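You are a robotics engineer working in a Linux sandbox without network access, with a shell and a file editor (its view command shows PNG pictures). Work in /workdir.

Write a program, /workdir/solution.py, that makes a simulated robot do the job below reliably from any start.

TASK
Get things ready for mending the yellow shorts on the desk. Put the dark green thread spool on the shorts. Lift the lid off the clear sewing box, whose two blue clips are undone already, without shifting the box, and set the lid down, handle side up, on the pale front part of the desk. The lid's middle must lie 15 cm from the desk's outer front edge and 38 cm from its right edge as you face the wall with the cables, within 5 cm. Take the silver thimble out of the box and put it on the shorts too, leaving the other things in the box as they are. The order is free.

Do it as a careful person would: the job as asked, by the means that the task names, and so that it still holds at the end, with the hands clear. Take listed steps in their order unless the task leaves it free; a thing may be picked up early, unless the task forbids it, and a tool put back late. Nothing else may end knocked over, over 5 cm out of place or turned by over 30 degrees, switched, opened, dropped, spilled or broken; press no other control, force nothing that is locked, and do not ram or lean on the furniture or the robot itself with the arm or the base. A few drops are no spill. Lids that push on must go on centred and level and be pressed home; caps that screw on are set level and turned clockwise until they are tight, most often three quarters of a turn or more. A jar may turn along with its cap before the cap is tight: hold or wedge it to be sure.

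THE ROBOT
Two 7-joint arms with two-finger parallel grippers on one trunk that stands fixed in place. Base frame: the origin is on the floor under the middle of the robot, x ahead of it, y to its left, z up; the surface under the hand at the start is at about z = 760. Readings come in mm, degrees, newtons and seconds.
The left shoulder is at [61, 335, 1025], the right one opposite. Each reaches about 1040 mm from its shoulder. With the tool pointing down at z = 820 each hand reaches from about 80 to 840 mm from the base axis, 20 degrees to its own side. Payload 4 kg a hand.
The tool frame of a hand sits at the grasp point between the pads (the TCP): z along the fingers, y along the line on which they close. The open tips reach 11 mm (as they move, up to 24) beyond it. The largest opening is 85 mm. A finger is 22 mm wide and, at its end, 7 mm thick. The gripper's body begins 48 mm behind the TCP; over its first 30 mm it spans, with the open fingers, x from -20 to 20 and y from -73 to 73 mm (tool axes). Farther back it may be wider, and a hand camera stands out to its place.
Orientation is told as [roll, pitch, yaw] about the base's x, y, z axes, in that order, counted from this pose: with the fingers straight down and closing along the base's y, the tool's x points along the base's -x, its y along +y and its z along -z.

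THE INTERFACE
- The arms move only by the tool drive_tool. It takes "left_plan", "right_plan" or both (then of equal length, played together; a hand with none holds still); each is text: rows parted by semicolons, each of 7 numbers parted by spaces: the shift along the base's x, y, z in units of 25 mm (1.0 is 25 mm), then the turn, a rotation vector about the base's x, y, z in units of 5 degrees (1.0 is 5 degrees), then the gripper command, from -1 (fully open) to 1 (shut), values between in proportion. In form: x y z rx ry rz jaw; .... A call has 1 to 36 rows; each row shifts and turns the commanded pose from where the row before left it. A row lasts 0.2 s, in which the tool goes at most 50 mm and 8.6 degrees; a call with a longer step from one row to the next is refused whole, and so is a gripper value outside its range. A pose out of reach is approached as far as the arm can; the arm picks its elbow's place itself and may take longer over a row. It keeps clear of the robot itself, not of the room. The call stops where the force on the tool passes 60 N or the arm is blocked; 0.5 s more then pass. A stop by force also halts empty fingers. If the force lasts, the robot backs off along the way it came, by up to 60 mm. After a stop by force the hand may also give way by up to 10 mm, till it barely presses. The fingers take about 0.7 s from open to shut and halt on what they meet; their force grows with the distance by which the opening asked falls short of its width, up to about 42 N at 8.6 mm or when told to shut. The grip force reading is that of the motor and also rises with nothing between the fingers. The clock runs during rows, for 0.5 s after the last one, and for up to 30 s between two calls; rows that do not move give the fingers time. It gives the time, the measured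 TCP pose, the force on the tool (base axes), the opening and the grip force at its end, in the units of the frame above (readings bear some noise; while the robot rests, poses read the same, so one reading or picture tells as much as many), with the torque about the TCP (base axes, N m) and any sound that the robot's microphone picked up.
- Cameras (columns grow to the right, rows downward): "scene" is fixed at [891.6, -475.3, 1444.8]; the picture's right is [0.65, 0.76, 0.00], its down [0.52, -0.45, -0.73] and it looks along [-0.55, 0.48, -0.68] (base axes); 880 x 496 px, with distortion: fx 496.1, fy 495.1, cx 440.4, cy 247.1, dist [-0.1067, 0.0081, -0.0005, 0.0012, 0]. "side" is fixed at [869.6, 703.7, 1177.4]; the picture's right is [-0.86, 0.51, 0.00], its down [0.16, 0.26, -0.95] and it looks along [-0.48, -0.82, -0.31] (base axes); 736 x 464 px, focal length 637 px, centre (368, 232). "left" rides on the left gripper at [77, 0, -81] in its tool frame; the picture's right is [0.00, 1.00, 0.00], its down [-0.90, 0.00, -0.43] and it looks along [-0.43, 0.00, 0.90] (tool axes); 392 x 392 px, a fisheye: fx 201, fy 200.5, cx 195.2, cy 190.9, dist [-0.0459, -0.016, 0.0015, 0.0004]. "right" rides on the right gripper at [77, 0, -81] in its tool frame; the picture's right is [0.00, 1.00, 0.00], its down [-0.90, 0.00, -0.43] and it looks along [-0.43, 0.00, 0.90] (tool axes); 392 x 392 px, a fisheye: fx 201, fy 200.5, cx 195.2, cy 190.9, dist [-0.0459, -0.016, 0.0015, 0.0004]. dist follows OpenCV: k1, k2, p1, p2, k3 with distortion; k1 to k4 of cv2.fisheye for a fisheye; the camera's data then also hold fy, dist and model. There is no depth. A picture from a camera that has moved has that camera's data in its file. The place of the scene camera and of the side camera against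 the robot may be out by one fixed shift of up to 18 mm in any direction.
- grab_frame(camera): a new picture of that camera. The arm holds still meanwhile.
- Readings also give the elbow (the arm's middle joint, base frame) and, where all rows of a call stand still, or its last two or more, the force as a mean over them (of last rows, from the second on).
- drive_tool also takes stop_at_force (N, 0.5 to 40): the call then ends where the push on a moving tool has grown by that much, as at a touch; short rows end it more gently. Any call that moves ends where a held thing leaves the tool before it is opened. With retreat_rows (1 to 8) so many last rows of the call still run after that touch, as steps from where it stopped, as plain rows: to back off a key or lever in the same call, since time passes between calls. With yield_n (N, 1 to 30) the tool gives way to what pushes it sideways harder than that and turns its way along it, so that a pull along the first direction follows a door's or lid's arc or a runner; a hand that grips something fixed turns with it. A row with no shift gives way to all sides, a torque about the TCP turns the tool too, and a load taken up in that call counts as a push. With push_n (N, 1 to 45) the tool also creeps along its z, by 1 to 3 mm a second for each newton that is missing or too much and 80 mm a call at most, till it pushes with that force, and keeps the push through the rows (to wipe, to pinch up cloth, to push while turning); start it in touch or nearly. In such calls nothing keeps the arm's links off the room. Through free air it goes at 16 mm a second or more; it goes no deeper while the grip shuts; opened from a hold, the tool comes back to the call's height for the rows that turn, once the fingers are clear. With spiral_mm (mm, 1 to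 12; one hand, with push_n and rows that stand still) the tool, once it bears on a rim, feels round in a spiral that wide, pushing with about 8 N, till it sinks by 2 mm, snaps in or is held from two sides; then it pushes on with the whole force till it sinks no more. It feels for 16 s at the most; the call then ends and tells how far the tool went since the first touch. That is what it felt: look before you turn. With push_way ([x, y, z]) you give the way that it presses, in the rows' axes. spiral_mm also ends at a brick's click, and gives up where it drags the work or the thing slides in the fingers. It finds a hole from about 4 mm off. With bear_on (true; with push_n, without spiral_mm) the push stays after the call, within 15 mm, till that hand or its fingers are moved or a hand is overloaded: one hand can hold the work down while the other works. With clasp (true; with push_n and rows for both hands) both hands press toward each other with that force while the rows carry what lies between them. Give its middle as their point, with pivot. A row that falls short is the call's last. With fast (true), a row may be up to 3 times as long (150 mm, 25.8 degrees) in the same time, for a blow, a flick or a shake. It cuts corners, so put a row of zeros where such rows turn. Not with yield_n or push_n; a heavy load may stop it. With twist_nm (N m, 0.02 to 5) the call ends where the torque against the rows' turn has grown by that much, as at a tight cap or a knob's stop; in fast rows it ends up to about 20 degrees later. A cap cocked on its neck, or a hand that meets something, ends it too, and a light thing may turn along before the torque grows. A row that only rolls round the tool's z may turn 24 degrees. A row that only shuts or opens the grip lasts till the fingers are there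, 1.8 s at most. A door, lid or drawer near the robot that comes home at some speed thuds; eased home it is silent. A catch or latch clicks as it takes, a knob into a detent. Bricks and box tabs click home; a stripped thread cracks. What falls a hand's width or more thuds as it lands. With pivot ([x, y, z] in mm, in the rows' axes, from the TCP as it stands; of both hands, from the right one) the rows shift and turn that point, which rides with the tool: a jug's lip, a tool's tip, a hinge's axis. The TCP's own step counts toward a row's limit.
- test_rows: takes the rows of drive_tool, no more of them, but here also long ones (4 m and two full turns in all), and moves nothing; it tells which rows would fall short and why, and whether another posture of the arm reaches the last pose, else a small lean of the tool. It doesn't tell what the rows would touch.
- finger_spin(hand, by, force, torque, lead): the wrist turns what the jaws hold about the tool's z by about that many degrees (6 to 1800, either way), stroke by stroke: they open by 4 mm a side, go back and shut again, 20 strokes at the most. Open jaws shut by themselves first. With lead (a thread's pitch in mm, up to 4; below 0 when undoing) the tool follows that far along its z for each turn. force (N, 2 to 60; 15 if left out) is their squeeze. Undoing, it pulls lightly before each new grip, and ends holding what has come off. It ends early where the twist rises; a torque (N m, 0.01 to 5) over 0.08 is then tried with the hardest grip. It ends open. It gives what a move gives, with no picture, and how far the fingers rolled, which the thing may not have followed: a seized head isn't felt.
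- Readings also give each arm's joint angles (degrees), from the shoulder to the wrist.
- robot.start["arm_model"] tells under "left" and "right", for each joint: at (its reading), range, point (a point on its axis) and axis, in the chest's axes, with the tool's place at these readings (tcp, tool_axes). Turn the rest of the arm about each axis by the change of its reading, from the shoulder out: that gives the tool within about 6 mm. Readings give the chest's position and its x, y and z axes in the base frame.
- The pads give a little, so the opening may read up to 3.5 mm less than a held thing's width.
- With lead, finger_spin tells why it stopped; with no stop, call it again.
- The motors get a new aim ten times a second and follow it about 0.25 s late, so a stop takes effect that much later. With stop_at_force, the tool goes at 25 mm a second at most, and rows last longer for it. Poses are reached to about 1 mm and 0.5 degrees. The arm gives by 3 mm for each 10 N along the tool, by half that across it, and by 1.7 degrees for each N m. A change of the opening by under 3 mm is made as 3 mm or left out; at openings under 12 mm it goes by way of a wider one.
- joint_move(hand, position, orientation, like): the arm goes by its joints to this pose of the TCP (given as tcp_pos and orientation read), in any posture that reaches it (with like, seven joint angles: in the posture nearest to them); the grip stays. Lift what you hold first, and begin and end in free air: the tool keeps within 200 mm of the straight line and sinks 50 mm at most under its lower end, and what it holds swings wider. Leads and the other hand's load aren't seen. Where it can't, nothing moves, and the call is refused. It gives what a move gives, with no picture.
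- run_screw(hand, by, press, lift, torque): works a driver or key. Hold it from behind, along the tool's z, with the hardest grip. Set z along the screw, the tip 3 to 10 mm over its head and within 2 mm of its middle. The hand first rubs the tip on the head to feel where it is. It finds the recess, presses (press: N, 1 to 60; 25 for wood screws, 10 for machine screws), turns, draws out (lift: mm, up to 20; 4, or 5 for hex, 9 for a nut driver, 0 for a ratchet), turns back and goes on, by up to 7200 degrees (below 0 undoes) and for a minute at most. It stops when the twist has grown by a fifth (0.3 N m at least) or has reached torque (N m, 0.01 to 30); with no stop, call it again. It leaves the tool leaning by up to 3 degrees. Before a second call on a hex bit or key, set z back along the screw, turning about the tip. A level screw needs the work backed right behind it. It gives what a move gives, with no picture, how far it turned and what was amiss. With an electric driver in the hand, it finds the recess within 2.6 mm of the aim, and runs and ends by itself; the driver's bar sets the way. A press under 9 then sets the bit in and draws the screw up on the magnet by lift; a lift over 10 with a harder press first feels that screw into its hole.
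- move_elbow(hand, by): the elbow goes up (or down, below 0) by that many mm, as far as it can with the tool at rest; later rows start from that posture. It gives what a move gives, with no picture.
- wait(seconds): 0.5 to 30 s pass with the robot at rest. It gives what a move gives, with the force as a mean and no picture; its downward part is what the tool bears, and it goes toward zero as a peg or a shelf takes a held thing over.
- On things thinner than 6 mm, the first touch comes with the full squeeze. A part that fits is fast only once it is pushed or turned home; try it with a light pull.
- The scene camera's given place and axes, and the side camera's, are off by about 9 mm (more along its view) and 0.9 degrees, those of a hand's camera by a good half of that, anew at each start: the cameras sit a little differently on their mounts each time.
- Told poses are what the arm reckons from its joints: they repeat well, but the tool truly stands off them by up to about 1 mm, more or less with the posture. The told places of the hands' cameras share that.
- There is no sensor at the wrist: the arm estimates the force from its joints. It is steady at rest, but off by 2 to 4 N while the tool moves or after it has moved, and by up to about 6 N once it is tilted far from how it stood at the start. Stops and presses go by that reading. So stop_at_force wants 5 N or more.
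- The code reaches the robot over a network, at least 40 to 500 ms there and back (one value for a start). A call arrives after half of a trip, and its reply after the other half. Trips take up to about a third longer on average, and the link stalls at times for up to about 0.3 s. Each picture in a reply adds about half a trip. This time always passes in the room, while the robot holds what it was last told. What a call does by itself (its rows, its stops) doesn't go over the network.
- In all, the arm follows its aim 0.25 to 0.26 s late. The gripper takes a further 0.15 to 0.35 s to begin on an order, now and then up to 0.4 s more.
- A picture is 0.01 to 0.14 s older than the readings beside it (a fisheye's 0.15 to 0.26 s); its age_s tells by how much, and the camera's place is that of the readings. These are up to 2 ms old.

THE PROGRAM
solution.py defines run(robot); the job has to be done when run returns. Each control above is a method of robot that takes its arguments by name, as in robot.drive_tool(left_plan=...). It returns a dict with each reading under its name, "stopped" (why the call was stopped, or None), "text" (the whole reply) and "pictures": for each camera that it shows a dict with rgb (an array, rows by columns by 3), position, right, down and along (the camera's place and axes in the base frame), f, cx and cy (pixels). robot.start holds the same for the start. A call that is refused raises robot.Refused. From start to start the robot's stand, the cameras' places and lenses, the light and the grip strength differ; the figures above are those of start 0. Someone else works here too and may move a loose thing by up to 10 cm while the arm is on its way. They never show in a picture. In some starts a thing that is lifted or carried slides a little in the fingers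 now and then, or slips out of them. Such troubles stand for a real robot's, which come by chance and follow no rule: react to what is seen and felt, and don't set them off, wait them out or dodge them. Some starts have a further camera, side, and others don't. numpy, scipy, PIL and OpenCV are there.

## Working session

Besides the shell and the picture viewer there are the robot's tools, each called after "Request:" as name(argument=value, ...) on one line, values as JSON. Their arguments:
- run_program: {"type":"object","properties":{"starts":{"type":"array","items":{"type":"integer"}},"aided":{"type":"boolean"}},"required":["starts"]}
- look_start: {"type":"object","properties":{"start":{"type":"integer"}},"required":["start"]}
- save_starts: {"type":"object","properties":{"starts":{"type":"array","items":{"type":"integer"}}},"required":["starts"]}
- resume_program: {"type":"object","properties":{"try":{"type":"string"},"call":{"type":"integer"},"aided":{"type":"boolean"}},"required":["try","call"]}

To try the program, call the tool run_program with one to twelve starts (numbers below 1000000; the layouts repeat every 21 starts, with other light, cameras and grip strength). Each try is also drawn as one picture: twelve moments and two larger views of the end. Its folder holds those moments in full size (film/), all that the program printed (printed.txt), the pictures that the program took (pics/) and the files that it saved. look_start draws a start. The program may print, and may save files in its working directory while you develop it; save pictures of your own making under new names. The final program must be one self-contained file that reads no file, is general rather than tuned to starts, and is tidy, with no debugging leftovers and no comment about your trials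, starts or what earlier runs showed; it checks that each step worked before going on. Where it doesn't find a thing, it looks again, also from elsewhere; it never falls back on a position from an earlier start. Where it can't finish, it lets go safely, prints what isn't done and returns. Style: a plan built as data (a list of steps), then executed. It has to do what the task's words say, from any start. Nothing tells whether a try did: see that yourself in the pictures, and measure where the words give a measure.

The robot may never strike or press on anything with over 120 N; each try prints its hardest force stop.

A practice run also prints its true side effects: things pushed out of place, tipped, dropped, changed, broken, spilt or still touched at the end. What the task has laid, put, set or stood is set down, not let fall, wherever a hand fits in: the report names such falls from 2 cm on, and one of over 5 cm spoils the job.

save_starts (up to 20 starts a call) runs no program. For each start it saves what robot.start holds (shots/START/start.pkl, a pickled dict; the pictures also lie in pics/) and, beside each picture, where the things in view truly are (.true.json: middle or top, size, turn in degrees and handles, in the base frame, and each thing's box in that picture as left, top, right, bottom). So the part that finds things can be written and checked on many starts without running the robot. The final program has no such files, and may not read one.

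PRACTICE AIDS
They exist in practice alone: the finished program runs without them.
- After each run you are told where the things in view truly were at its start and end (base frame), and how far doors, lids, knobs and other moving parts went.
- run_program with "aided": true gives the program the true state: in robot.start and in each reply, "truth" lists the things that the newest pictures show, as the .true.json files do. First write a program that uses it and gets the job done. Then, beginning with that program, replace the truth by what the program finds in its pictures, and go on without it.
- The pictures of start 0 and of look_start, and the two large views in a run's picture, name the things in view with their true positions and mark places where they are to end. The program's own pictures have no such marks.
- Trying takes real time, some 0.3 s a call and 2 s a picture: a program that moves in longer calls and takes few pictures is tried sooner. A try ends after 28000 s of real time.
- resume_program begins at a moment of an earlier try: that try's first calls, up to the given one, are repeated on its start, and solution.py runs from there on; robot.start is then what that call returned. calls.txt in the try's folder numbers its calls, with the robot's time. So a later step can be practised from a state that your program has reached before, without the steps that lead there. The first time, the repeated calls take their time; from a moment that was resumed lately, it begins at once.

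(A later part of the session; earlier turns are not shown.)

View /workdir/v/a.png

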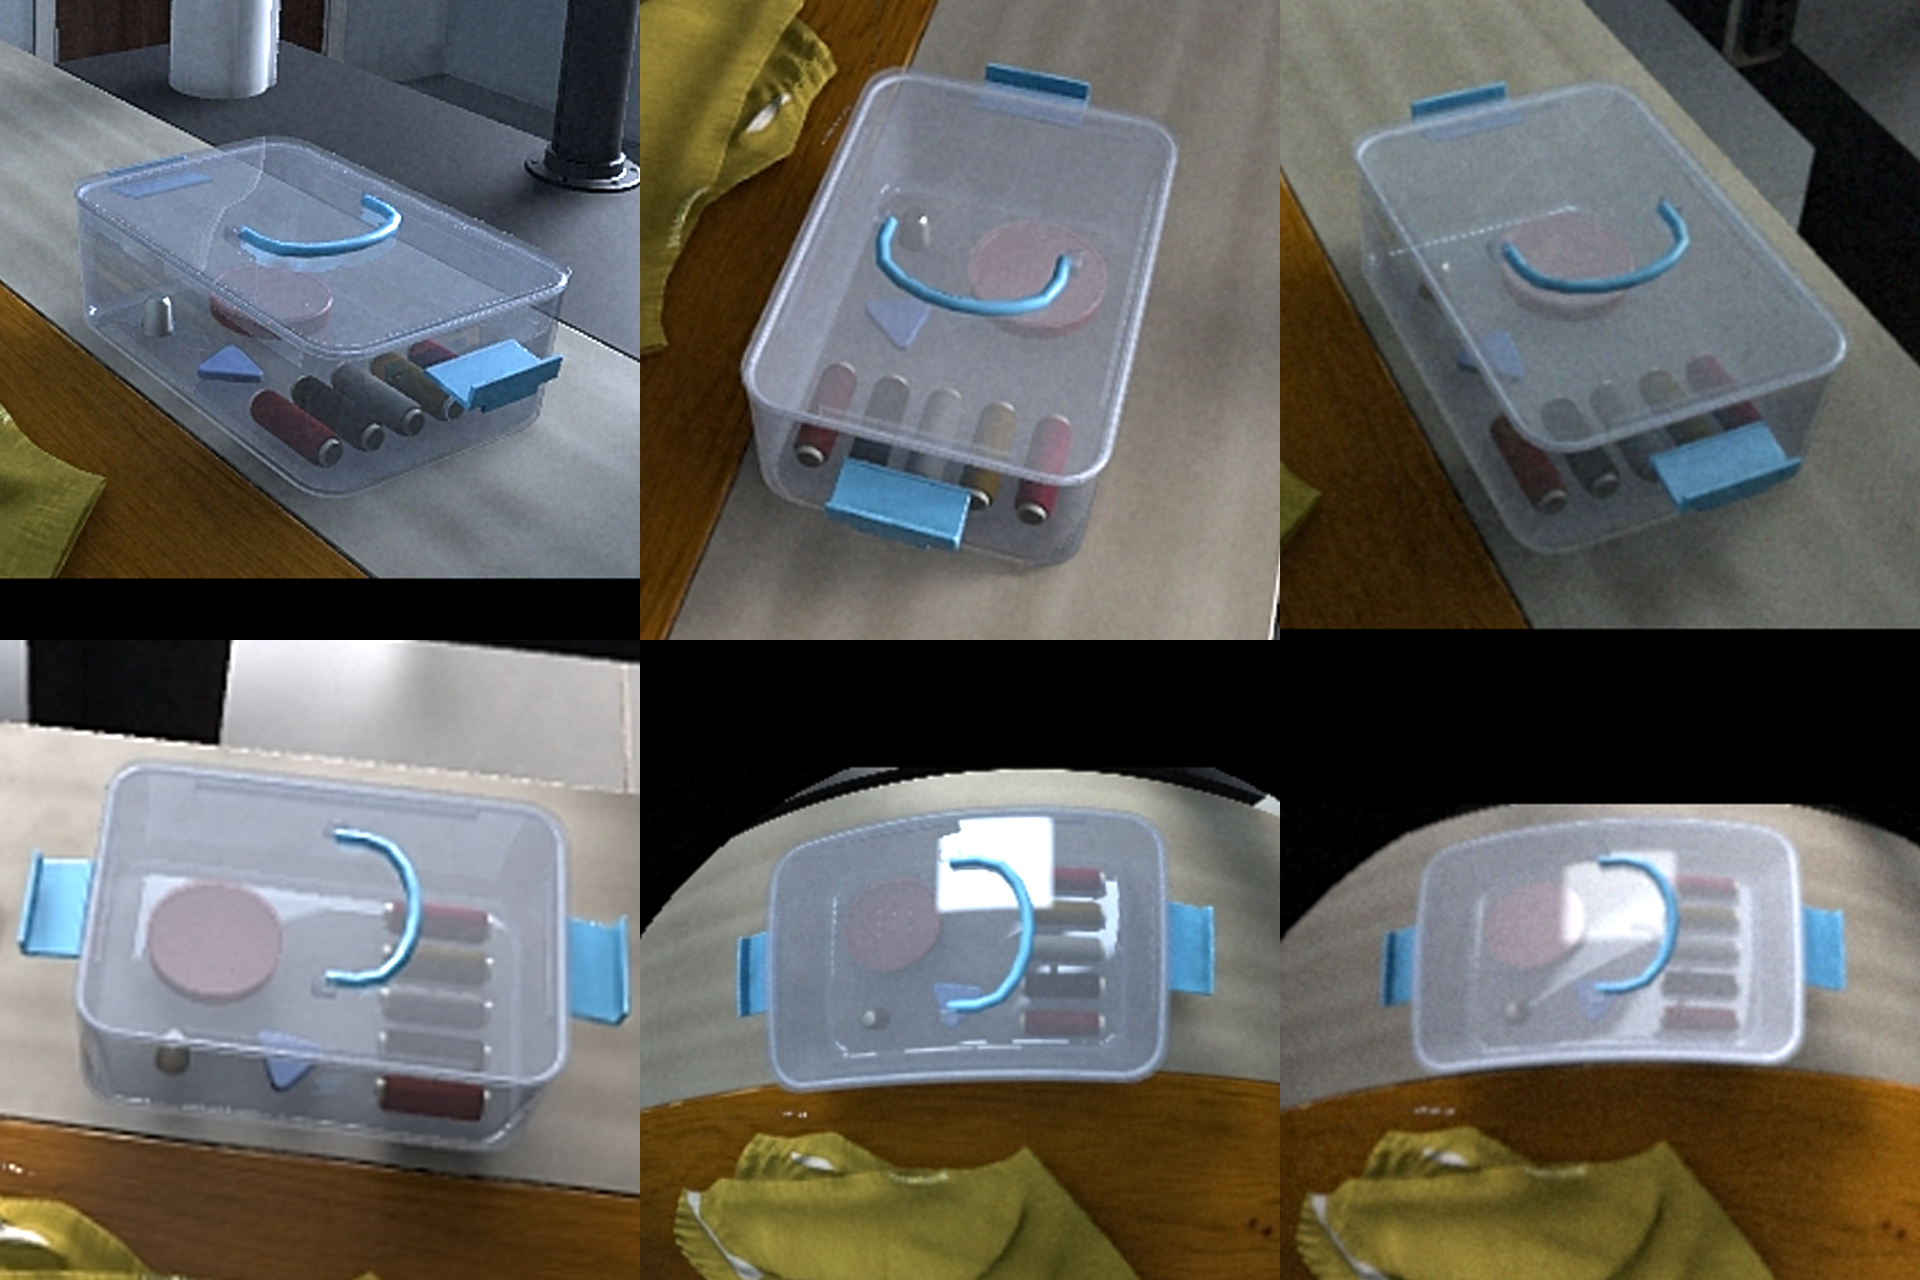

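```bash
cd /workdir; cat > geo.py <<'E'
import numpy as np, cv2, pickle, json
def axes(p): return np.array([p['right'],p['down'],p['along']],float)
def project(p,P):
    q=(np.asarray(P,float)-p['position'])@axes(p).T
    x,y,z=q[...,0],q[...,1],q[...,2]
    d=p.get('dist'); fy=p.get('fy',p['f'])
    if p.get('model')=='fisheye':
        r=np.hypot(x,y)+1e-9; t=np.arctan2(r,z); t2=t*t
        td=t*(1+t2*(d[0]+t2*(d[1]+t2*(d[2]+t2*d[3]))))
        a,b=x/r*td,y/r*td; ok=t<1.25
    else:
        ok=z>1; z=np.maximum(z,1); a,b=x/z,y/z
        if d is not None:
            r2=a*a+b*b; ok=ok&(r2<2.0); k=1+r2*(d[0]+r2*(d[1]+r2*d[4]))
            a,b=a*k+2*d[2]*a*b+d[3]*(r2+2*a*a), b*k+d[2]*(r2+2*b*b)+2*d[3]*a*b
    uv=np.stack([p['cx']+p['f']*a,p['cy']+fy*b],-1)
    uv[~ok]=-1000
    return uv
def top(p,x0,x1,y0,y1,z,res):
    X,Y=np.meshgrid(np.arange(x1,x0,-res),np.arange(y1,y0,-res),indexing='ij')
    uv=project(p,np.stack([X,Y,np.full(X.shape,z)],-1)).astype(np.float32)
    return cv2.remap(p['rgb'],uv[...,0],uv[...,1],cv2.INTER_CUBIC)
def load(s): return pickle.load(open(f'shots/{s}/start.pkl','rb'))
def truth(s):
    o={}
    for c in ['scene','left','right','side']:
        try: t=json.load(open(f'shots/{s}/pics/000_{c}.true.json'))['things']
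        except: continue
        for x in t:
            if x['name']=='thread spool' and x['size'][0]<22: continue
            o[x['name']]=x
    return o
def save(n,im,g=1.0): cv2.imwrite(n,np.clip(im[...,::-1]*g,0,255).astype(np.uint8))
E
python3 -c "
from geo import *
out=[]
for s,c in [(2,'scene'),(2,'right'),(2,'left'),(4,'scene'),(8,'right'),(1,'scene')]:
  st=load(s); b=np.array(truth(s)['sewing box']['centre'])-[370,150,0]
  im=top(st['pictures'][c],100+b[0],1150+b[0],-700+b[1],800+b[1],760,1.6).copy()
  def px(x,y): return (int(round((800-y)/1.6)),int(round((1150-x)/1.6)))
  cv2.rectangle(im,px(190,-560),px(1105,708),(255,0,0),1)
  cv2.drawMarker(im,px(340,-180),(0,255,0))
  out.append(im)
save('v/a.png',np.vstack([np.hstack(out[i:i+2]) for i in (0,2,4)]),1.5)
"
```

```text
(no output)
```

View /workdir/v/a.png

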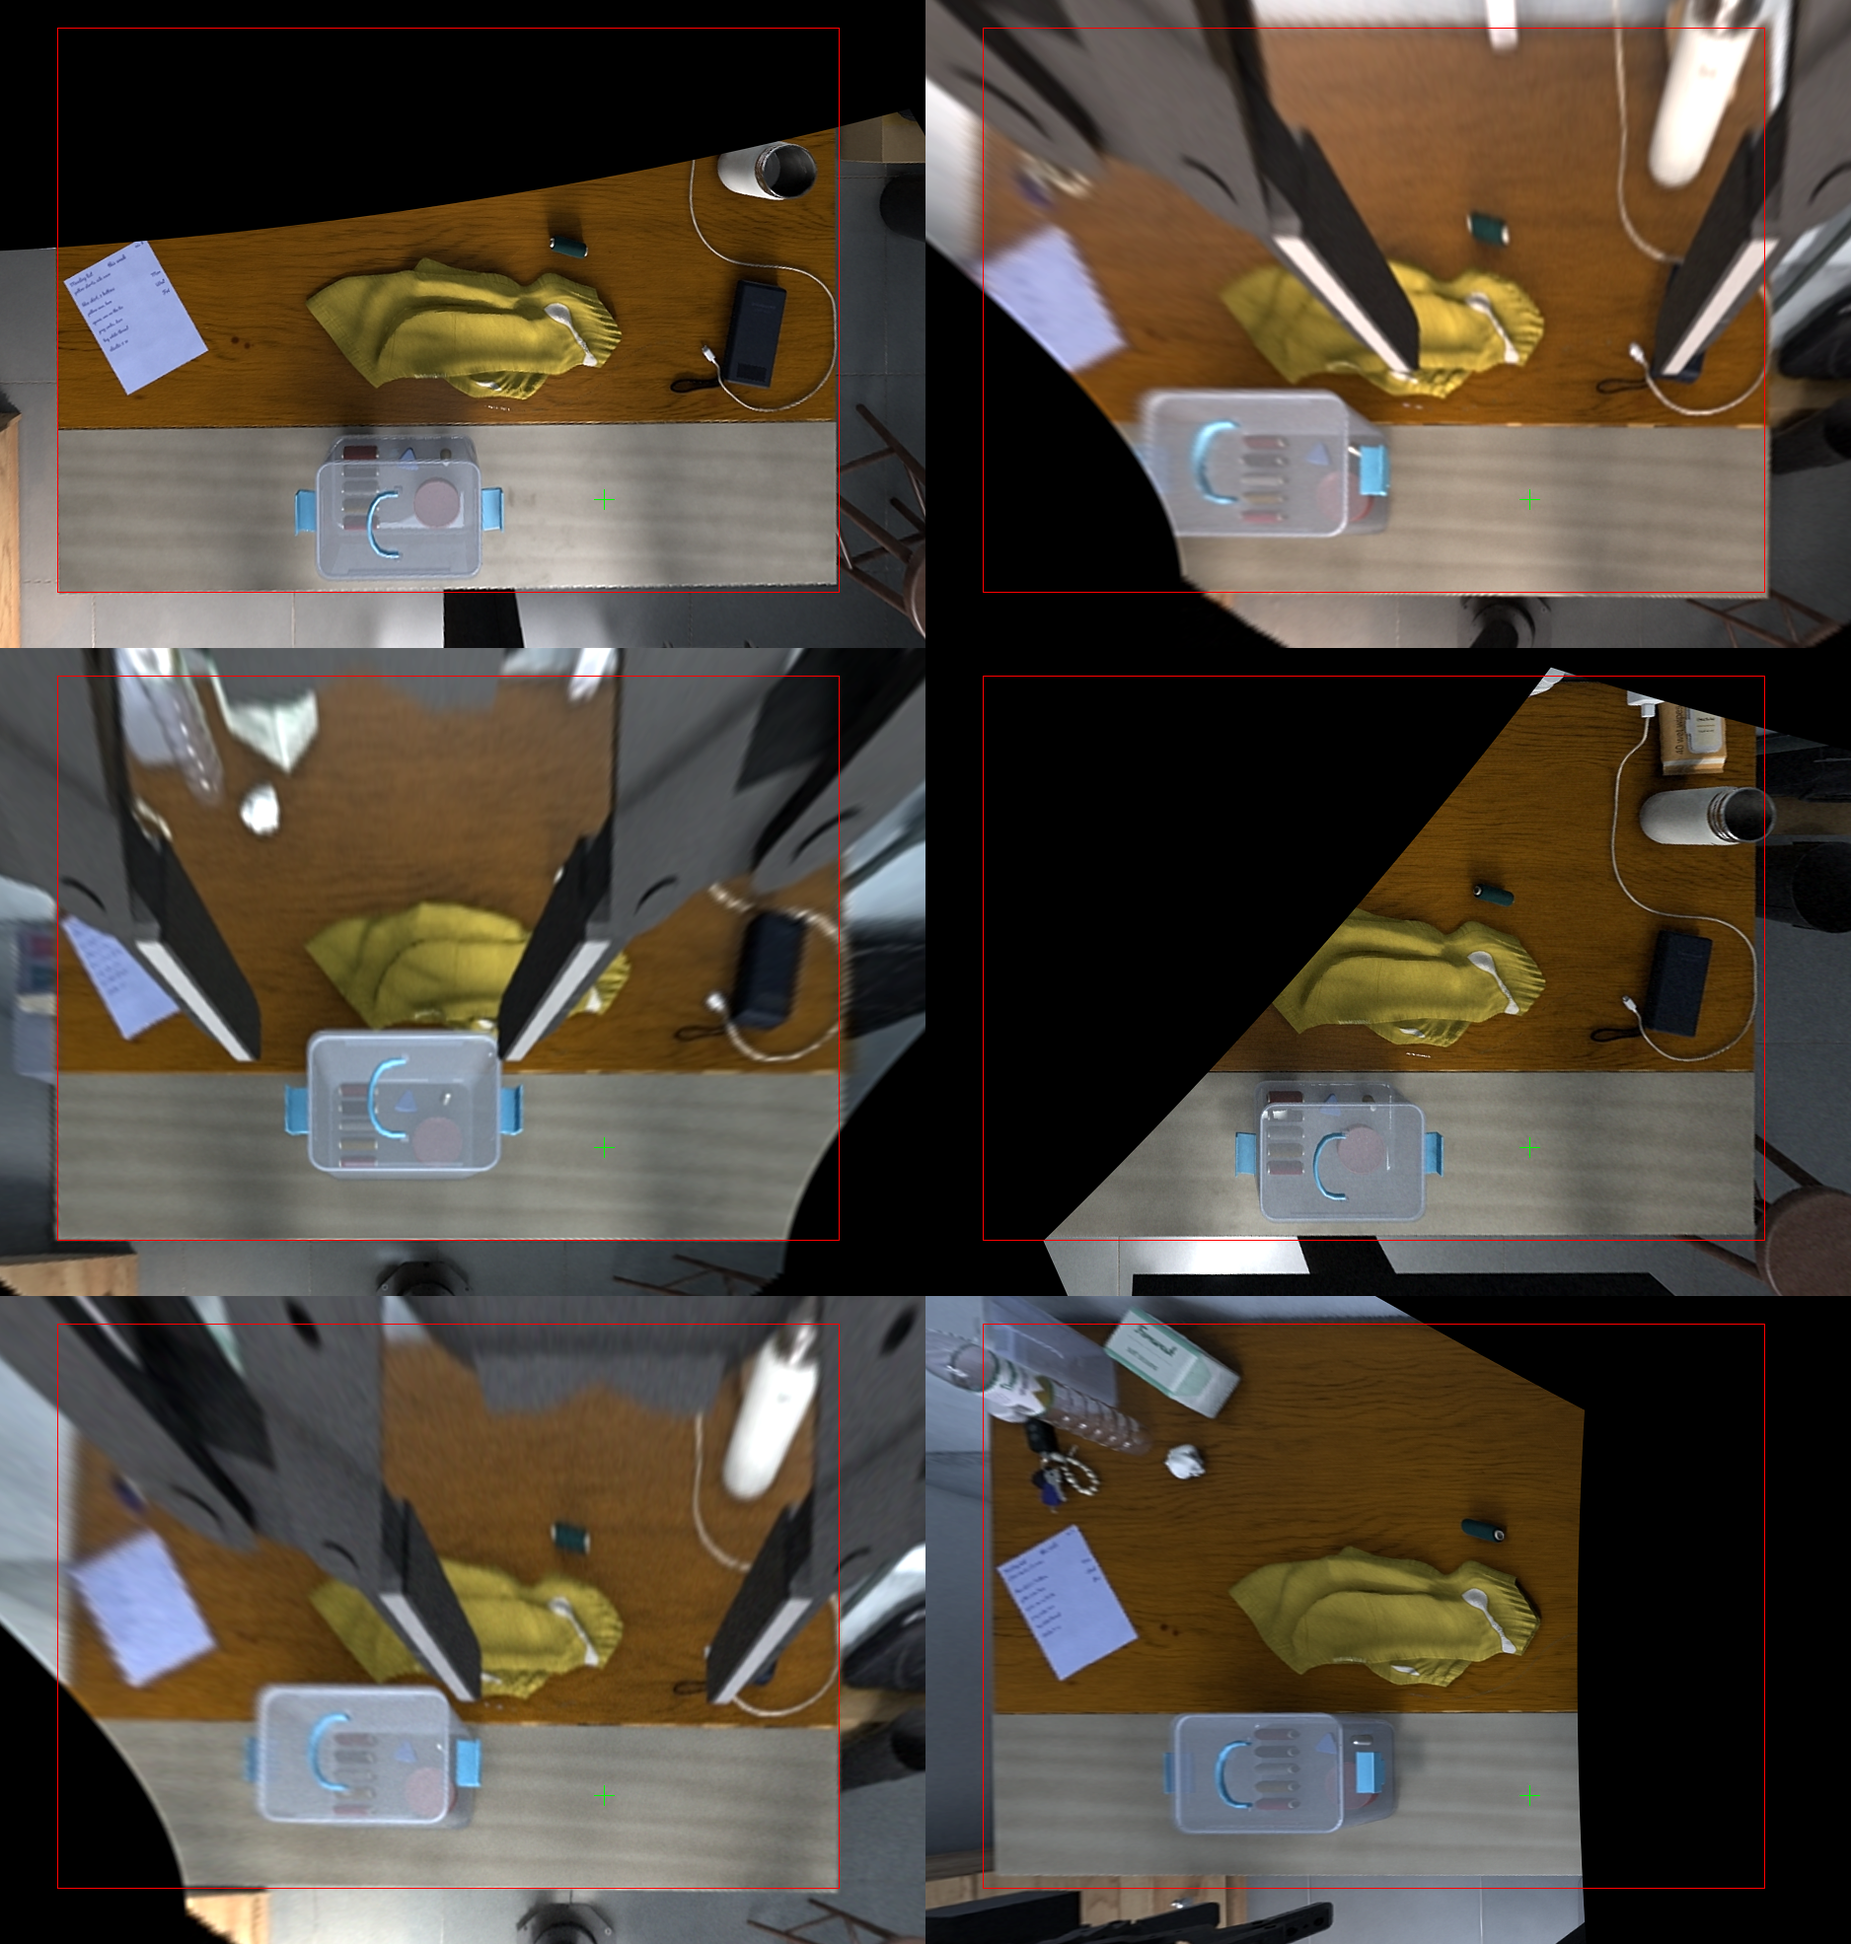

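```bash
cd /workdir; cat > lib0.py <<'E'
import numpy as np, cv2, pickle
from scipy.spatial.transform import Rotation as Rot
DOWN=np.diag([-1.,1.,-1.])
def orient(roll=0,pitch=0,yaw=0): return Rot.from_euler('xyz',[roll,pitch,yaw],degrees=True).as_matrix()@DOWN
class Arm:
    def __init__(s,robot,side):
        s.robot=robot; s.side=side; s.take(robot.start); s.jaw=-1 if s.width>80 else 1-2*s.width/85
    def take(s,r):
        s.r=r; s.p=np.array(r[s.side+'_tcp_pos']); s.R=orient(*r[s.side+'_orientation']); s.width=r[s.side+'_width']; s.F=np.array(r[s.side+'_wrist_force']); return r
    def rows(s,p,R,jaw,step,turn,p0=None,R0=None):
        p0=s.p if p0 is None else p0; R0=s.R if R0 is None else R0
        d=np.asarray(p,float)-p0; w=Rot.from_matrix(R@R0.T).as_rotvec(degrees=True)
        n=int(max(1,np.ceil(np.linalg.norm(d)/step),np.ceil(np.linalg.norm(w)/turn)))
        return [[*(d/n/25),*(w/n/5),jaw]]*n
    def drive(s,rows,**k):
        for i in range(0,len(rows),36):
            r=s.take(s.robot.drive_tool(**{s.side+'_plan':'; '.join(' '.join('%.4f'%v for v in x) for x in rows[i:i+36])},**k))
            if r['stopped']: break
        print(s.side,'t',r['time'],'p',s.p,r[s.side+'_orientation'],'w',s.width,'g',r[s.side+'_grasp_force'],'F',s.F,'M',r[s.side+'_moment'],'J',r[s.side+'_joint angles'],'stop',r['stopped'],list(r['pictures']))
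        return r
    def move(s,p,R=None,width=None,step=35,turn=8,**k):
        if width is not None: s.jaw=1-2*width/85
        return s.drive(s.rows(p,s.R if R is None else R,s.jaw,step,turn),**k)
    def grip(s,width,n=1):
        s.jaw=1-2*width/85
        return s.drive([[0,0,0,0,0,0,s.jaw]]*n)
    def look(s): return s.robot.grab_frame(camera=s.side)
def thing(r,name):
    for t in r['truth']:
        if t['name']==name and not (name=='thread spool' and t['size'][0]<22): return t
E
cat > body.py <<'E'
def run(robot):
    L=Arm(robot,'left'); Rr=Arm(robot,'right')
    print(type(robot.start['truth']), str(robot.start['truth'])[:300])
    b=np.array(thing(robot.start,'sewing box')['centre'])
    r=L.move([b[0]+30,b[1]+20,1000],orient())
    print(r['text']); print({k:v for k,v in r.items() if k not in('pictures','text','truth')})
    r=L.look(); print(r['text']); print(r.keys())
    L.move([b[0],b[1]+45,930],orient(),width=30); L.look()
    L.move([b[0],b[1]+45,960],orient(yaw=90)); L.look()
    L.move([b[0],b[1]+45,960],orient(yaw=170)); L.look()
    robot.grab_frame(camera='side'); robot.grab_frame(camera='scene')
    for pl in ['20 0 -10 0 0 0 -1','20 4 -12 0 -8 0 -1','0 0 0 0 0 -20 -1']:
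        r=robot.test_rows(right_plan=pl); print(r if not isinstance(r,dict) else {k:v for k,v in r.items() if k!='truth'})
E
cat lib0.py body.py > solution.py
```

```text
(no output)
```

Request:
run_program(starts=[0], aided=true)

```text
start 0: the program ran to its end; ended at 13 s after 13 calls; force stops 0; side effects: none; picture: runs/003_start0/film.png
truly, at the start (base frame, mm): thread spool middle [753.0, -118.0, 772.0], turned -16.0 degrees; pair of shorts middle [617.0, 54.0, 766.0], its own corners [[539.0, 187.0, 761.0], [525.0, 191.0, 761.0], [555.0, -171.0, 762.0], [505.0, -48.0, 762.0]], 56% lying open; sewing box lid middle [370.0, 150.0, 847.0], turned 0.0 degrees; desk top top [648.0, 74.0, 760.0], turned -90.0 degrees; thimble middle [418.0, 80.0, 775.0], turned 0.0 degrees; sewing box handle middle [370.0, 178.0, 853.0], turned to -0.0 degrees (shut 0.0, open 180.0); sewing box rear latch middle [370.0, 7.0, 823.0], turned to 100.0 degrees (shut 0.0, open 100.0); sewing box front latch middle [370.0, 293.0, 823.0], turned to 100.0 degrees (shut 0.0, open 100.0); sewing box middle [370.0, 150.0, 802.0], turned 0.0 degrees; thread spool middle [428.0, 216.0, 773.0], turned 0.0 degrees; marking chalk middle [409.0, 144.0, 767.0], turned 20.0 degrees; thread spool middle [400.0, 216.0, 773.0], turned 0.0 degrees; needle case lid middle [345.0, 95.0, 778.0], turned 0.0 degrees; thread spool middle [372.0, 216.0, 773.0], turned 0.0 degrees; sewing thread middle [535.0, -168.0, 760.0]; thread spool middle [344.0, 216.0, 773.0], turned 0.0 degrees
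truly, at the end (base frame, mm): thread spool middle [753.0, -118.0, 772.0], turned -16.0 degrees; pair of shorts middle [617.0, 54.0, 766.0], its own corners [[539.0, 187.0, 761.0], [525.0, 191.0, 761.0], [555.0, -171.0, 762.0], [505.0, -48.0, 762.0]], 56% lying open; sewing box lid middle [370.0, 150.0, 847.0], turned 0.0 degrees; desk top top [648.0, 74.0, 760.0], turned -90.0 degrees; thimble middle [418.0, 80.0, 775.0], turned 0.0 degrees; sewing box handle middle [370.0, 178.0, 853.0], turned to -0.0 degrees (shut 0.0, open 180.0); sewing box front latch middle [370.0, 293.0, 823.0], turned to 100.0 degrees (shut 0.0, open 100.0); sewing box middle [370.0, 150.0, 802.0], turned 0.0 degrees; thread spool middle [372.0, 216.0, 773.0], turned 0.0 degrees; thread spool middle [344.0, 216.0, 773.0], turned 0.0 degrees; thread spool middle [400.0, 216.0, 773.0], turned 0.0 degrees; thread spool middle [316.0, 216.0, 773.0], turned 0.0 degrees; thread spool middle [428.0, 216.0, 773.0], turned 0.0 degrees; marking chalk middle [409.0, 144.0, 767.0], turned 20.0 degrees; needle case lid middle [345.0, 95.0, 778.0], turned 0.0 degrees; needle case middle [345.0, 95.0, 770.0], turned 0.0 degrees
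truly, parts that move: sewing box handle turns from 0 (shut) to 180 (open) degrees: -0 at the start, -0 to -0 on the way, -0 at the end; sewing box rear latch turns from 0 (shut) to 100 (open) degrees: 100 at the start, 100 to 100 on the way, 100 at the end; sewing box front latch turns from 0 (shut) to 100 (open) degrees: 100 at the start, 100 to 100 on the way, 100 at the end
int angles: [3.2, 14.1, -27.1, 101.0, 7.0, 66.5, 147.6]
left_elbow: [160.1, 330.0, 1434.0]
right_tcp_pos: [403.1, -221.8, 1091.1]
right_orientation: [0.0, -0.1, 0.0]
right_wrist_force: [-0.1, 0.0, 0.0]
right_moment: [0.01, -0.04, 0.0]
right_width: 85.3
right_grasp_force: 0.0
right_joint angles: [-37.8, 19.4, -75.0, 89.7, 18.7, 85.3, 142.0]
right_elbow: [158.8, -420.0, 1424.1]
left joints allow a turn about the tool's z of: [30.0, -340.0]
chest position: [0.1, 0.1, 1024.7]
chest axes: [[1.0, 0.0, 0.0], [0.0, 1.0, 0.0], [0.0, 0.0, 1.0]]
{'stopped': None, 'time': 1.5, 'left_tcp_pos': [399.9, 169.9, 999.6], 'left_orientation': [0.0, 0.0, 0.0], 'left_wrist_force': [-1.1, 0.7, 0.9], 'left_moment': [-0.06, -0.06, -0.09], 'left_width': 85.3, 'left_grasp_force': 0.1, 'left_joint angles': [3.2, 14.1, -27.1, 101.0, 7.0, 66.5, 147.6], 'left_elbow': [160.1, 330.0, 1434.0], 'right_tcp_pos': [403.1, -221.8, 1091.1], 'right_orientation': [0.0, -0.1, 0.0], 'right_wrist_force': [-0.1, 0.0, 0.0], 'right_moment': [0.01, -0.04, 0.0], 'right_width': 85.3, 'right_grasp_force': 0.0, 'right_joint angles': [-37.8, 19.4, -75.0, 89.7, 18.7, 85.3, 142.0], 'right_elbow': [158.8, -420.0, 1424.1], "left joints allow a turn about the tool's z of": [30.0, -340.0], 'chest position': [0.1, 0.1, 1024.7], 'chest axes': [[1.0, 0.0, 0.0], [0.0, 1.0, 0.0], [0.0, 0.0, 1.0]]}
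taken
dict_keys(['stopped', 'text', 'taken', 'truth', 'pictures'])
left t 3.9 p [370.  195.  930.6] [0.1, 0.2, -0.2] w 29.6 g 0.1 F [-0.7 -0.4  1. ] M [0.15, -0.15, -0.12] J [1.5, 14.8, -26.6, 114.9, 8.3, 52.3, 147.7] stop None []
left t 7.6 p [370.3 195.4 960.2] [0.0, 0.0, 90.3] w 29.6 g 0.1 F [-0.7  0.3  0.1] M [-0.01, -0.1, -0.14] J [12.6, 10.6, -12.5, 112.2, 2.7, 57.5, 63.4] stop None []
left t 10.9 p [370.6 195.4 960.1] [0.1, -0.3, 170.1] w 29.6 g 0.1 F [-0.6  0.2 -0.7] M [0.1, -0.01, -0.1] J [21.3, 10.4, -2.1, 112.2, 0.3, 57.8, -13.7] stop None []
{'stopped': None, 'text': 'right hand would fall short: row 1 (row 1: joint 4 at its end (1 is at the shoulder); short by 158.0 mm and 0.0 degrees; no clear posture reaches the last pose from here)', 'right hand would fall short': 'row 1 (row 1: joint 4 at its end (1 is at the shoulder); short by 158.0 mm and 0.0 degrees; no clear posture reaches the last pose from here)', 'pictures': {}}
{'stopped': None, 'text': 'every row is in reach', 'every row is in reach': '', 'pictures': {}}
{'stopped': None, 'text': 'every row is in reach', 'every row is in reach': '', 'pictures': {}}
```

```bash
cd /workdir; ls runs/003_start0 runs/003_start0/*/; cat runs/003_start0/calls.txt; head -8 runs/003_start0/printed.txt | cut -c1-400; python3 -c "
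import cv2,numpy as np,glob
f=sorted(glob.glob('runs/003_start0/pics/*left.png'))[-4:]
print(f)
im=[cv2.resize(cv2.imread(x),None,fx=1.8,fy=1.8,interpolation=cv2.INTER_CUBIC) for x in f]
cv2.imwrite('v/a.png',np.vstack([np.hstack(im[:2]),np.hstack(im[2:])]))
"
```

```text
runs/003_start0:
calls.txt
film
film.png
pics
printed.txt
solution.py

runs/003_start0/film/:
00_0s.png
01_0s.png
02_8s.png
03_8s.png
04_8s.png
05_8s.png
06_12s.png
07_12s.png
08_12s.png
09_12s.png
10_13s.png
11_13s.png

runs/003_start0/pics/:
000_left.json
000_left.png
000_right.json
000_right.png
000_scene.json
000_scene.png
000_side.json
000_side.png
002_left.json
002_left.png
004_left.json
004_left.png
007_left.json
007_left.png
009_left.json
009_left.png
010_side.json
010_side.png
011_scene.json
011_scene.png
1 1.5 s drive_tool
2 1.9 s grab_frame
3 3.9 s drive_tool
4 4.2 s grab_frame
5 7.6 s drive_tool
6 7.9 s grab_frame
7 10.9 s drive_tool
8 11.3 s grab_frame
9 11.8 s grab_frame
10 12.2 s grab_frame
11 12.7 s test_rows
12 13.0 s test_rows
13 13.3 s test_rows
<class 'list'> [{'name': 'thread spool', 'centre': [753.0, -118.0, 772.0], 'size': [25.0, 25.0, 58.0], 'yaw': -16.0, 'tilt': 90, 'foot_top_z': [758.0, 787.0]}, {'name': 'pair of shorts', 'centre': [617.0, 54.0, 766.0], 'corners': [[664.0, 305.0, 763.0], [600.0, 255.0, 766.0], [555.0, -171.0, 762.0], [682.0, -164.0
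left t 1.5 p [399.9 169.9 999.6] [0.0, 0.0, 0.0] w 85.3 g 0.1 F [-1.1  0.7  0.9] M [-0.06, -0.06, -0.09] J [3.2, 14.1, -27.1, 101.0, 7.0, 66.5, 147.6] stop None []
time: 1.5
left_tcp_pos: [399.9, 169.9, 999.6]
left_orientation: [0.0, 0.0, 0.0]
left_wrist_force: [-1.1, 0.7, 0.9]
left_moment: [-0.06, -0.06, -0.09]
left_width: 85.3
['runs/003_start0/pics/002_left.png', 'runs/003_start0/pics/004_left.png', 'runs/003_start0/pics/007_left.png', 'runs/003_start0/pics/009_left.png']
```

View /workdir/v/a.png

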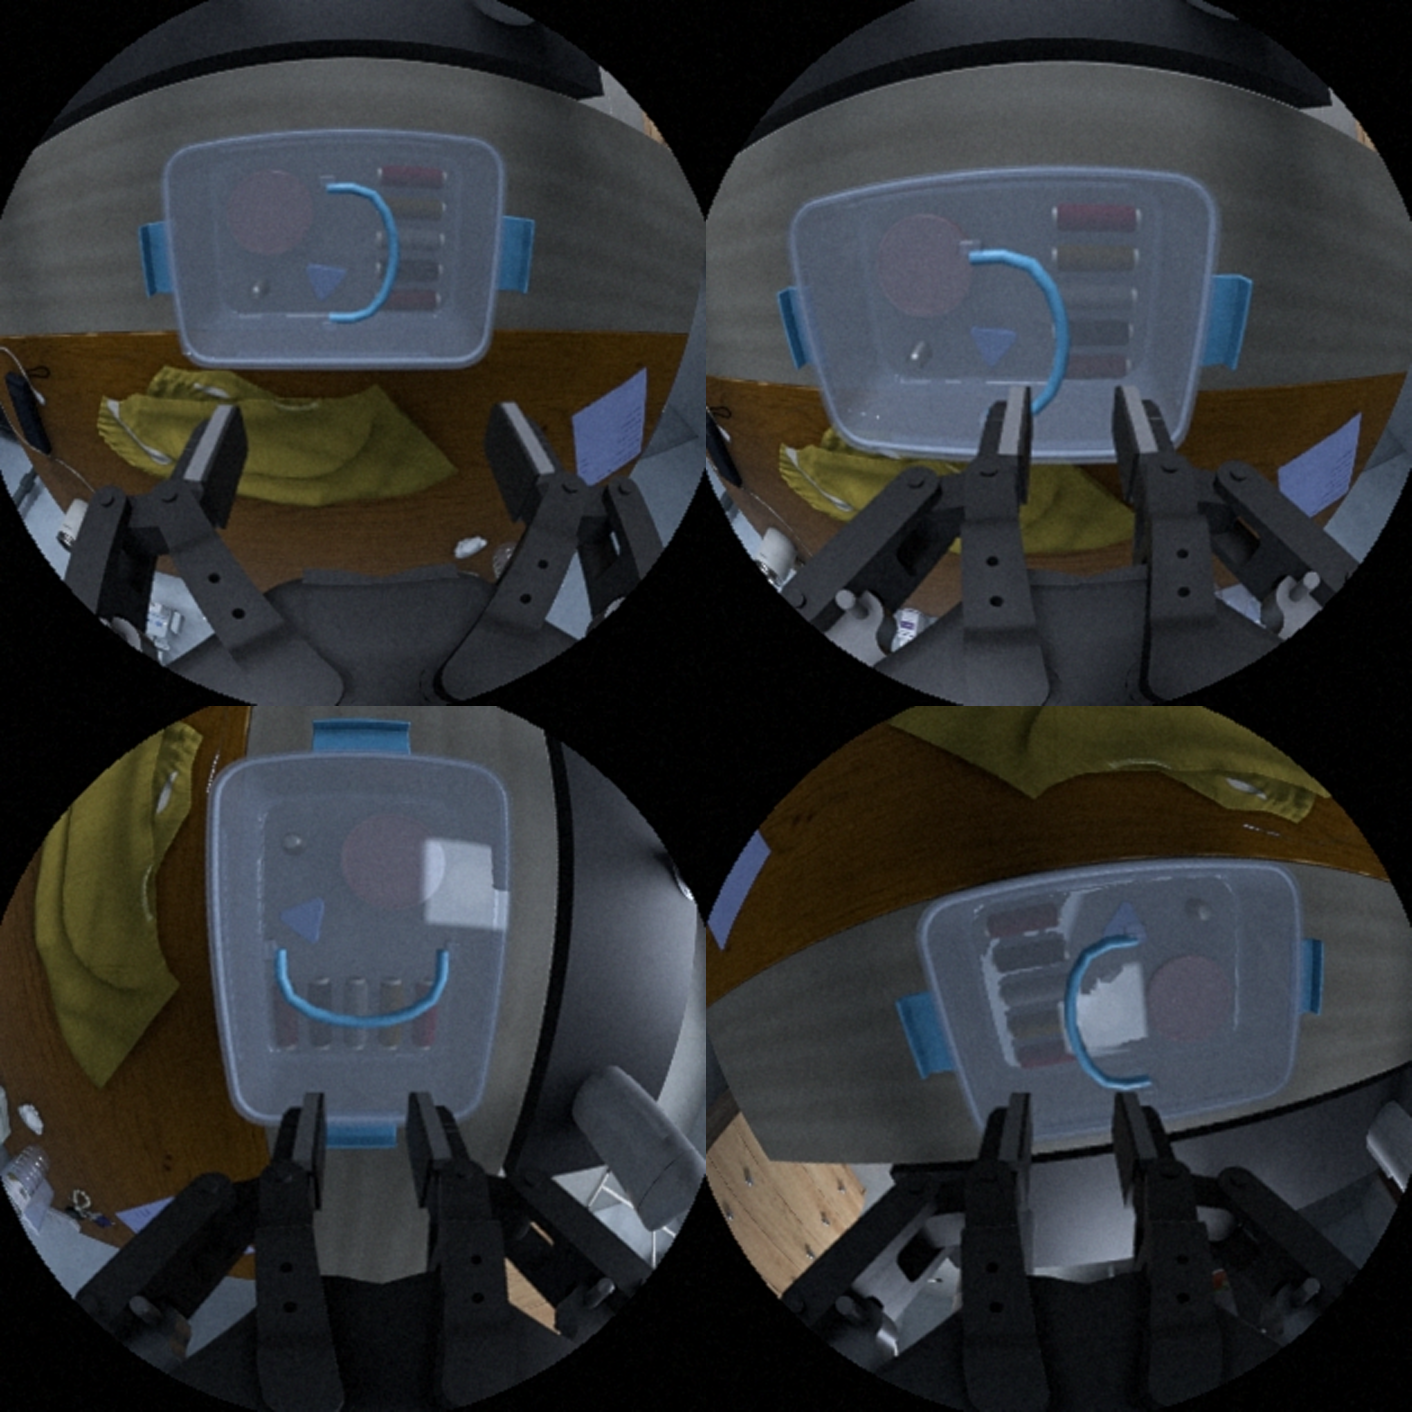

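```bash
cd /workdir; cat >> geo.py <<'E'
from scipy.spatial.transform import Rotation as Rot
def pic(path):
    p=json.load(open(path[:-4]+'.json'))
    for k in ('position','right','down','along','dist'):
        if k in p: p[k]=np.array(p[k],float)
    p['rgb']=cv2.imread(path)[...,::-1].copy(); return p
def corrected(p,m):
    A=axes(p); q=dict(p); q['position']=p['position']+m[:3]@A
    B=Rot.from_rotvec(m[3:],degrees=True).as_matrix().T@A
    q['right'],q['down'],q['along']=B; return q
def rays(p,uv):
    uv=np.asarray(uv,float).reshape(-1,2); d=p.get('dist')
    a=(uv[:,0]-p['cx'])/p['f']; b=(uv[:,1]-p['cy'])/p.get('fy',p['f'])
    if p.get('model')=='fisheye':
        td=np.hypot(a,b)+1e-12; t=td.copy()
        for _ in range(10):
            t2=t*t; t=td/(1+t2*(d[0]+t2*(d[1]+t2*(d[2]+t2*d[3]))))
        q=np.stack([a/td*np.sin(t),b/td*np.sin(t),np.cos(t)],1)
    else:
        if d is not None:
            ab=cv2.undistortPoints(np.stack([a,b],1)[:,None],np.eye(3),np.array(d,float))[:,0]; a,b=ab.T
        q=np.stack([a,b,np.ones_like(a)],1)
    q=q@axes(p); return q/np.linalg.norm(q,axis=1,keepdims=True)
def onplane(p,uv,z):
    r=rays(p,uv); return p['position']+r*((z-p['position'][2])/r[:,2])[:,None]
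E
cat > fit1.py <<'E'
from geo import *
import glob
from scipy.optimize import least_squares
from scipy.spatial import cKDTree
P=[pic(f) for f in sorted(glob.glob('runs/003_start0/pics/*left.png'))]
def blue(im):
    f=im.astype(np.float32)+8
    return np.log(f[...,1]/f[...,0]),np.log(f[...,2]/f[...,0])
pts=[]
for p in P:
    g,b=blue(cv2.GaussianBlur(p['rgb'],(0,0),0.7))
    m=(g>0.27)&(b>0.42)
    v,u=np.nonzero(m); uv=np.stack([u,v],1).astype(float)
    W=onplane(p,uv,853); k=(abs(W[:,0]-370)<70)&(abs(W[:,1]-170)<50)
    pts.append(uv[k]); print(k.sum())
def model(a,b,n):
    t=np.linspace(0,np.pi,400); c,s=np.cos(t),np.sin(t)
    return np.stack([370+a*np.sign(c)*abs(c)**(2/n),150+b*abs(s)**(2/n)],1)
def res(x):
    T=cKDTree(model(*x[6:9])); r=[]
    for p,uv in zip(P,pts):
        W=onplane(corrected(p,x[:6]),uv,853); r.append(T.query(W[:,:2]-x[9:11])[0])
    return np.concatenate(r+[x[:3]/3,x[3:6]/0.4])
x=least_squares(res,[0,0,0,0,0,0,48,45,2.2,0,0],loss='soft_l1',f_scale=3,diff_step=None).x; print(x.round(2))
out=[]
for p in P[1:]:
    im=top(corrected(p,x[:6]),300,440,120,220,853,0.25).copy()
    for X,Y in model(*x[6:9])[::8]+x[9:11]: cv2.circle(im,(int((220-Y)*4),int((440-X)*4)),1,(255,0,0),-1)
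    out.append(im)
save('v/a.png',np.hstack(out),1.4)
E
python3 fit1.py
```

```text
392
796
1074
1057
888
[-8.8   5.74 19.47  1.86  1.54 -0.39 40.53 37.79  2.62  0.26  4.18]
```

View /workdir/v/a.png

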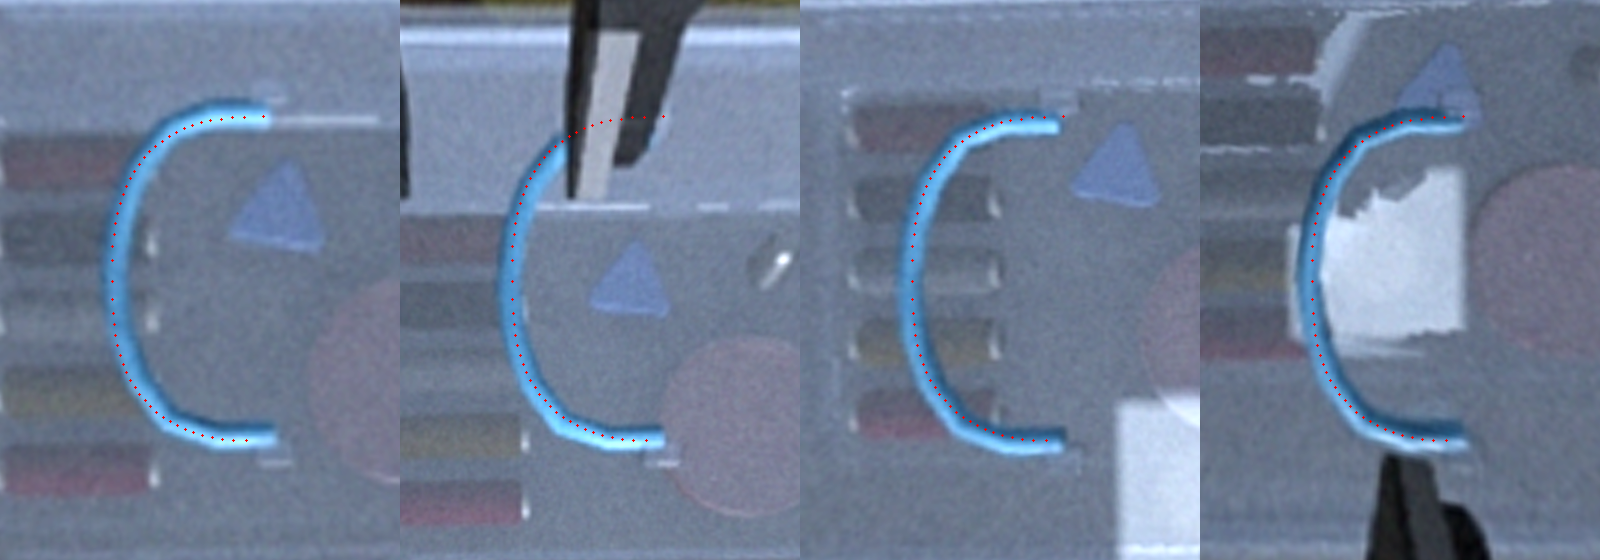

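```bash
cd /workdir; cat > body.py <<'E'
def show(robot,*cams):
    for c in cams:
        r=robot.grab_frame(camera=c)
    for n in ('sewing box','sewing box lid','sewing box handle'):
        t=thing(r,n)
        if t: print('    ',n,t['centre'],t.get('yaw'),t.get('tilt'),t.get('now'),t.get('foot_top_z'))
def run(robot):
    L=Arm(robot,'left'); Rr=Arm(robot,'right')
    b=np.array(thing(robot.start,'sewing box')['centre'])
    h=np.array(thing(robot.start,'sewing box handle')['handles'][0])
    L.move(h+[0,0,60],orient(),width=25)
    L.move(h+[0,0,32],orient())
    L.move(h+[0,0,10],orient(),step=2,stop_at_force=5)
    show(robot,'left','side')
    L.grip(25,3)
    for i in range(4):
        L.move(L.p+[0,0,0.7]); 
        if L.F[2]<2: break
    L.grip(0)
    show(robot,'left','side')
    for dz in (5,10,15,30):
        L.move(L.p+[0,0,dz],step=3); show(robot,'side')
    L.move(L.p+[-30,-330,0],step=20); show(robot,'left','side')
    L.move([*L.p[:2],800],step=10); show(robot,'side')
    L.move([*L.p[:2],780],step=2,stop_at_force=5); show(robot,'side')
    L.grip(25); L.move(L.p+[0,0,100]); show(robot,'left','side')
E
cat lib0.py body.py > solution.py
```

```text
(no output)
```

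Request:
run_program(starts=[0], aided=true)

```text
start 0: the program ran to its end; ended at 44 s after 30 calls; force stops 0; side effects: none; picture: runs/004_start0/film.png
truly, at the start (base frame, mm): thread spool middle [753.0, -118.0, 772.0], turned -16.0 degrees; pair of shorts middle [617.0, 54.0, 766.0], its own corners [[539.0, 187.0, 761.0], [525.0, 191.0, 761.0], [555.0, -171.0, 762.0], [505.0, -48.0, 762.0]], 56% lying open; sewing box lid middle [370.0, 150.0, 847.0], turned 0.0 degrees; desk top top [648.0, 74.0, 760.0], turned -90.0 degrees; thimble middle [418.0, 80.0, 775.0], turned 0.0 degrees; sewing box handle middle [370.0, 178.0, 853.0], turned to -0.0 degrees (shut 0.0, open 180.0); sewing box rear latch middle [370.0, 7.0, 823.0], turned to 100.0 degrees (shut 0.0, open 100.0); sewing box front latch middle [370.0, 293.0, 823.0], turned to 100.0 degrees (shut 0.0, open 100.0); sewing box middle [370.0, 150.0, 802.0], turned 0.0 degrees; thread spool middle [428.0, 216.0, 773.0], turned 0.0 degrees; marking chalk middle [409.0, 144.0, 767.0], turned 20.0 degrees; thread spool middle [400.0, 216.0, 773.0], turned 0.0 degrees; needle case lid middle [345.0, 95.0, 778.0], turned 0.0 degrees; thread spool middle [372.0, 216.0, 773.0], turned 0.0 degrees; sewing thread middle [535.0, -168.0, 760.0]; thread spool middle [344.0, 216.0, 773.0], turned 0.0 degrees
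truly, at the end (base frame, mm): thread spool middle [753.0, -118.0, 772.0], turned -16.0 degrees; pair of shorts middle [617.0, 54.0, 766.0], its own corners [[539.0, 187.0, 761.0], [525.0, 191.0, 761.0], [555.0, -171.0, 762.0], [505.0, -48.0, 762.0]], 56% lying open; sewing box lid middle [340.0, -177.0, 770.0], turned 0.0 degrees; desk top top [648.0, 74.0, 760.0], turned -90.0 degrees; thimble middle [418.0, 79.0, 775.0], turned 0.0 degrees; sewing box handle middle [340.0, -148.0, 776.0], turned to -0.0 degrees (shut 0.0, open 180.0); sewing box rear latch middle [370.0, 5.0, 823.0], turned to 100.0 degrees (shut 0.0, open 100.0); sewing thread middle [535.0, -168.0, 760.0]; needle case lid middle [345.0, 94.0, 778.0], turned 0.0 degrees; needle case middle [345.0, 94.0, 770.0], turned 0.0 degrees; wrist strap middle [526.0, -330.0, 762.0]; sewing box middle [370.0, 148.0, 802.0], turned 0.0 degrees; marking chalk middle [409.0, 143.0, 767.0], turned 20.0 degrees; charging cable plug middle [575.0, -348.0, 763.0], turned -54.0 degrees; thread spool middle [343.0, 215.0, 774.0], turned 0.0 degrees; thread spool middle [315.0, 215.0, 774.0], turned 0.0 degrees
truly, parts that move: sewing box handle turns from 0 (shut) to 180 (open) degrees: -0 at the start, -0 to 10.1 on the way, -0 at the end; sewing box rear latch turns from 0 (shut) to 100 (open) degrees: 100 at the start, 100 to 100 on the way, 100 at the end; sewing box front latch turns from 0 (shut) to 100 (open) degrees: 100 at the start, 100 to 100 on the way, 100 at the end
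 [370.5 187.9 903.6] [-0.1, -0.1, -0.1] w 8.1 g 41.0 F [-1.9  1.  -2.7] M [-0.07, -0.3, -0.16] J [2.9, 17.8, -26.7, 117.4, 10.8, 46.9, 144.2] stop None []
     sewing box [370.0, 148.0, 802.0] 0.0 0 None [760.0, 845.0]
     sewing box lid [370.0, 146.0, 876.0] 0.0 0 None [866.0, 887.0]
     sewing box handle [370.0, 174.0, 882.0] None None 0.0 None
left t 20.9 p [370.2 188.3 933.7] [-0.1, -0.1, -0.1] w 8.1 g 42.4 F [-1.6  0.4 -2. ] M [0.0, -0.18, -0.13] J [1.4, 14.8, -27.8, 114.4, 8.5, 52.6, 146.4] stop None []
     sewing box [370.0, 148.0, 802.0] 0.0 0 None [760.0, 845.0]
     sewing box lid [370.0, 147.0, 900.0] 0.0 2 None [886.0, 913.0]
     sewing box handle [370.0, 174.0, 911.0] None None 8.4 None
left t 25.6 p [ 339.9 -134.3  933. ] [0.0, -0.1, -0.1] w 8.1 g 41.8 F [-1.4  1.5 -0.9] M [-0.12, -0.13, -0.03] J [44.5, 39.5, -26.5, 75.1, 17.7, 69.4, 108.2] stop None []
     sewing box [370.0, 148.0, 802.0] 0.0 0 None [760.0, 845.0]
     sewing box lid [340.0, -176.0, 900.0] 0.0 0 None [889.0, 911.0]
     sewing box handle [340.0, -148.0, 911.0] None None 9.8 None
left t 28.7 p [ 340.5 -134.3  875.3] [-0.2, -0.1, -0.1] w 8.1 g 42.5 F [-1.   0.8 -0.1] M [0.08, -0.16, -0.01] J [44.6, 43.1, -25.5, 80.0, 19.7, 61.1, 106.5] stop None []
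     sewing box [370.0, 148.0, 802.0] 0.0 0 None [760.0, 845.0]
     sewing box lid [340.0, -176.0, 842.0] 0.0 0 None [831.0, 852.0]
     sewing box handle [340.0, -148.0, 853.0] None None 9.8 None
left t 39.3 p [ 340.5 -134.5  796.4] [-0.2, -0.1, -0.1] w 8.1 g 41.5 F [-0.6  0.6  3.5] M [0.0, -0.06, 0.08] J [57.2, 46.7, -2.7, 84.7, 2.7, 48.4, 119.3] stop stopped in row 6 (left hand): the force on the tool changed by as much as was asked; the commanded pose now lies on the row's line, as far along as the tool got []
     sewing box [370.0, 148.0, 802.0] 0.0 0 None [760.0, 845.0]
     sewing box lid [340.0, -177.0, 770.0] 0.0 0 None [760.0, 780.0]
     sewing box handle [340.0, -148.0, 777.0] None None 0.9 None
left t 41.3 p [ 340.5 -134.5  796.4] [-0.2, -0.1, -0.1] w 24.4 g 0.1 F [0.1 0.4 2.5] M [0.01, 0.05, 0.09] J [57.2, 46.7, -2.7, 84.7, 2.7, 48.4, 119.3] stop None []
left t 42.8 p [ 339.9 -134.2  896.9] [-0.2, -0.1, -0.1] w 24.4 g 0.0 F [0.1 0.3 0.7] M [0.04, 0.02, -0.18] J [56.2, 38.8, -4.5, 79.1, 3.2, 61.9, 118.9] stop None []
     sewing box [370.0, 148.0, 802.0] 0.0 0 None [760.0, 845.0]
     sewing box lid [340.0, -177.0, 770.0] 0.0 0 None [760.0, 780.0]
     sewing box handle [340.0, -148.0, 776.0] None None -0.0 None
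```

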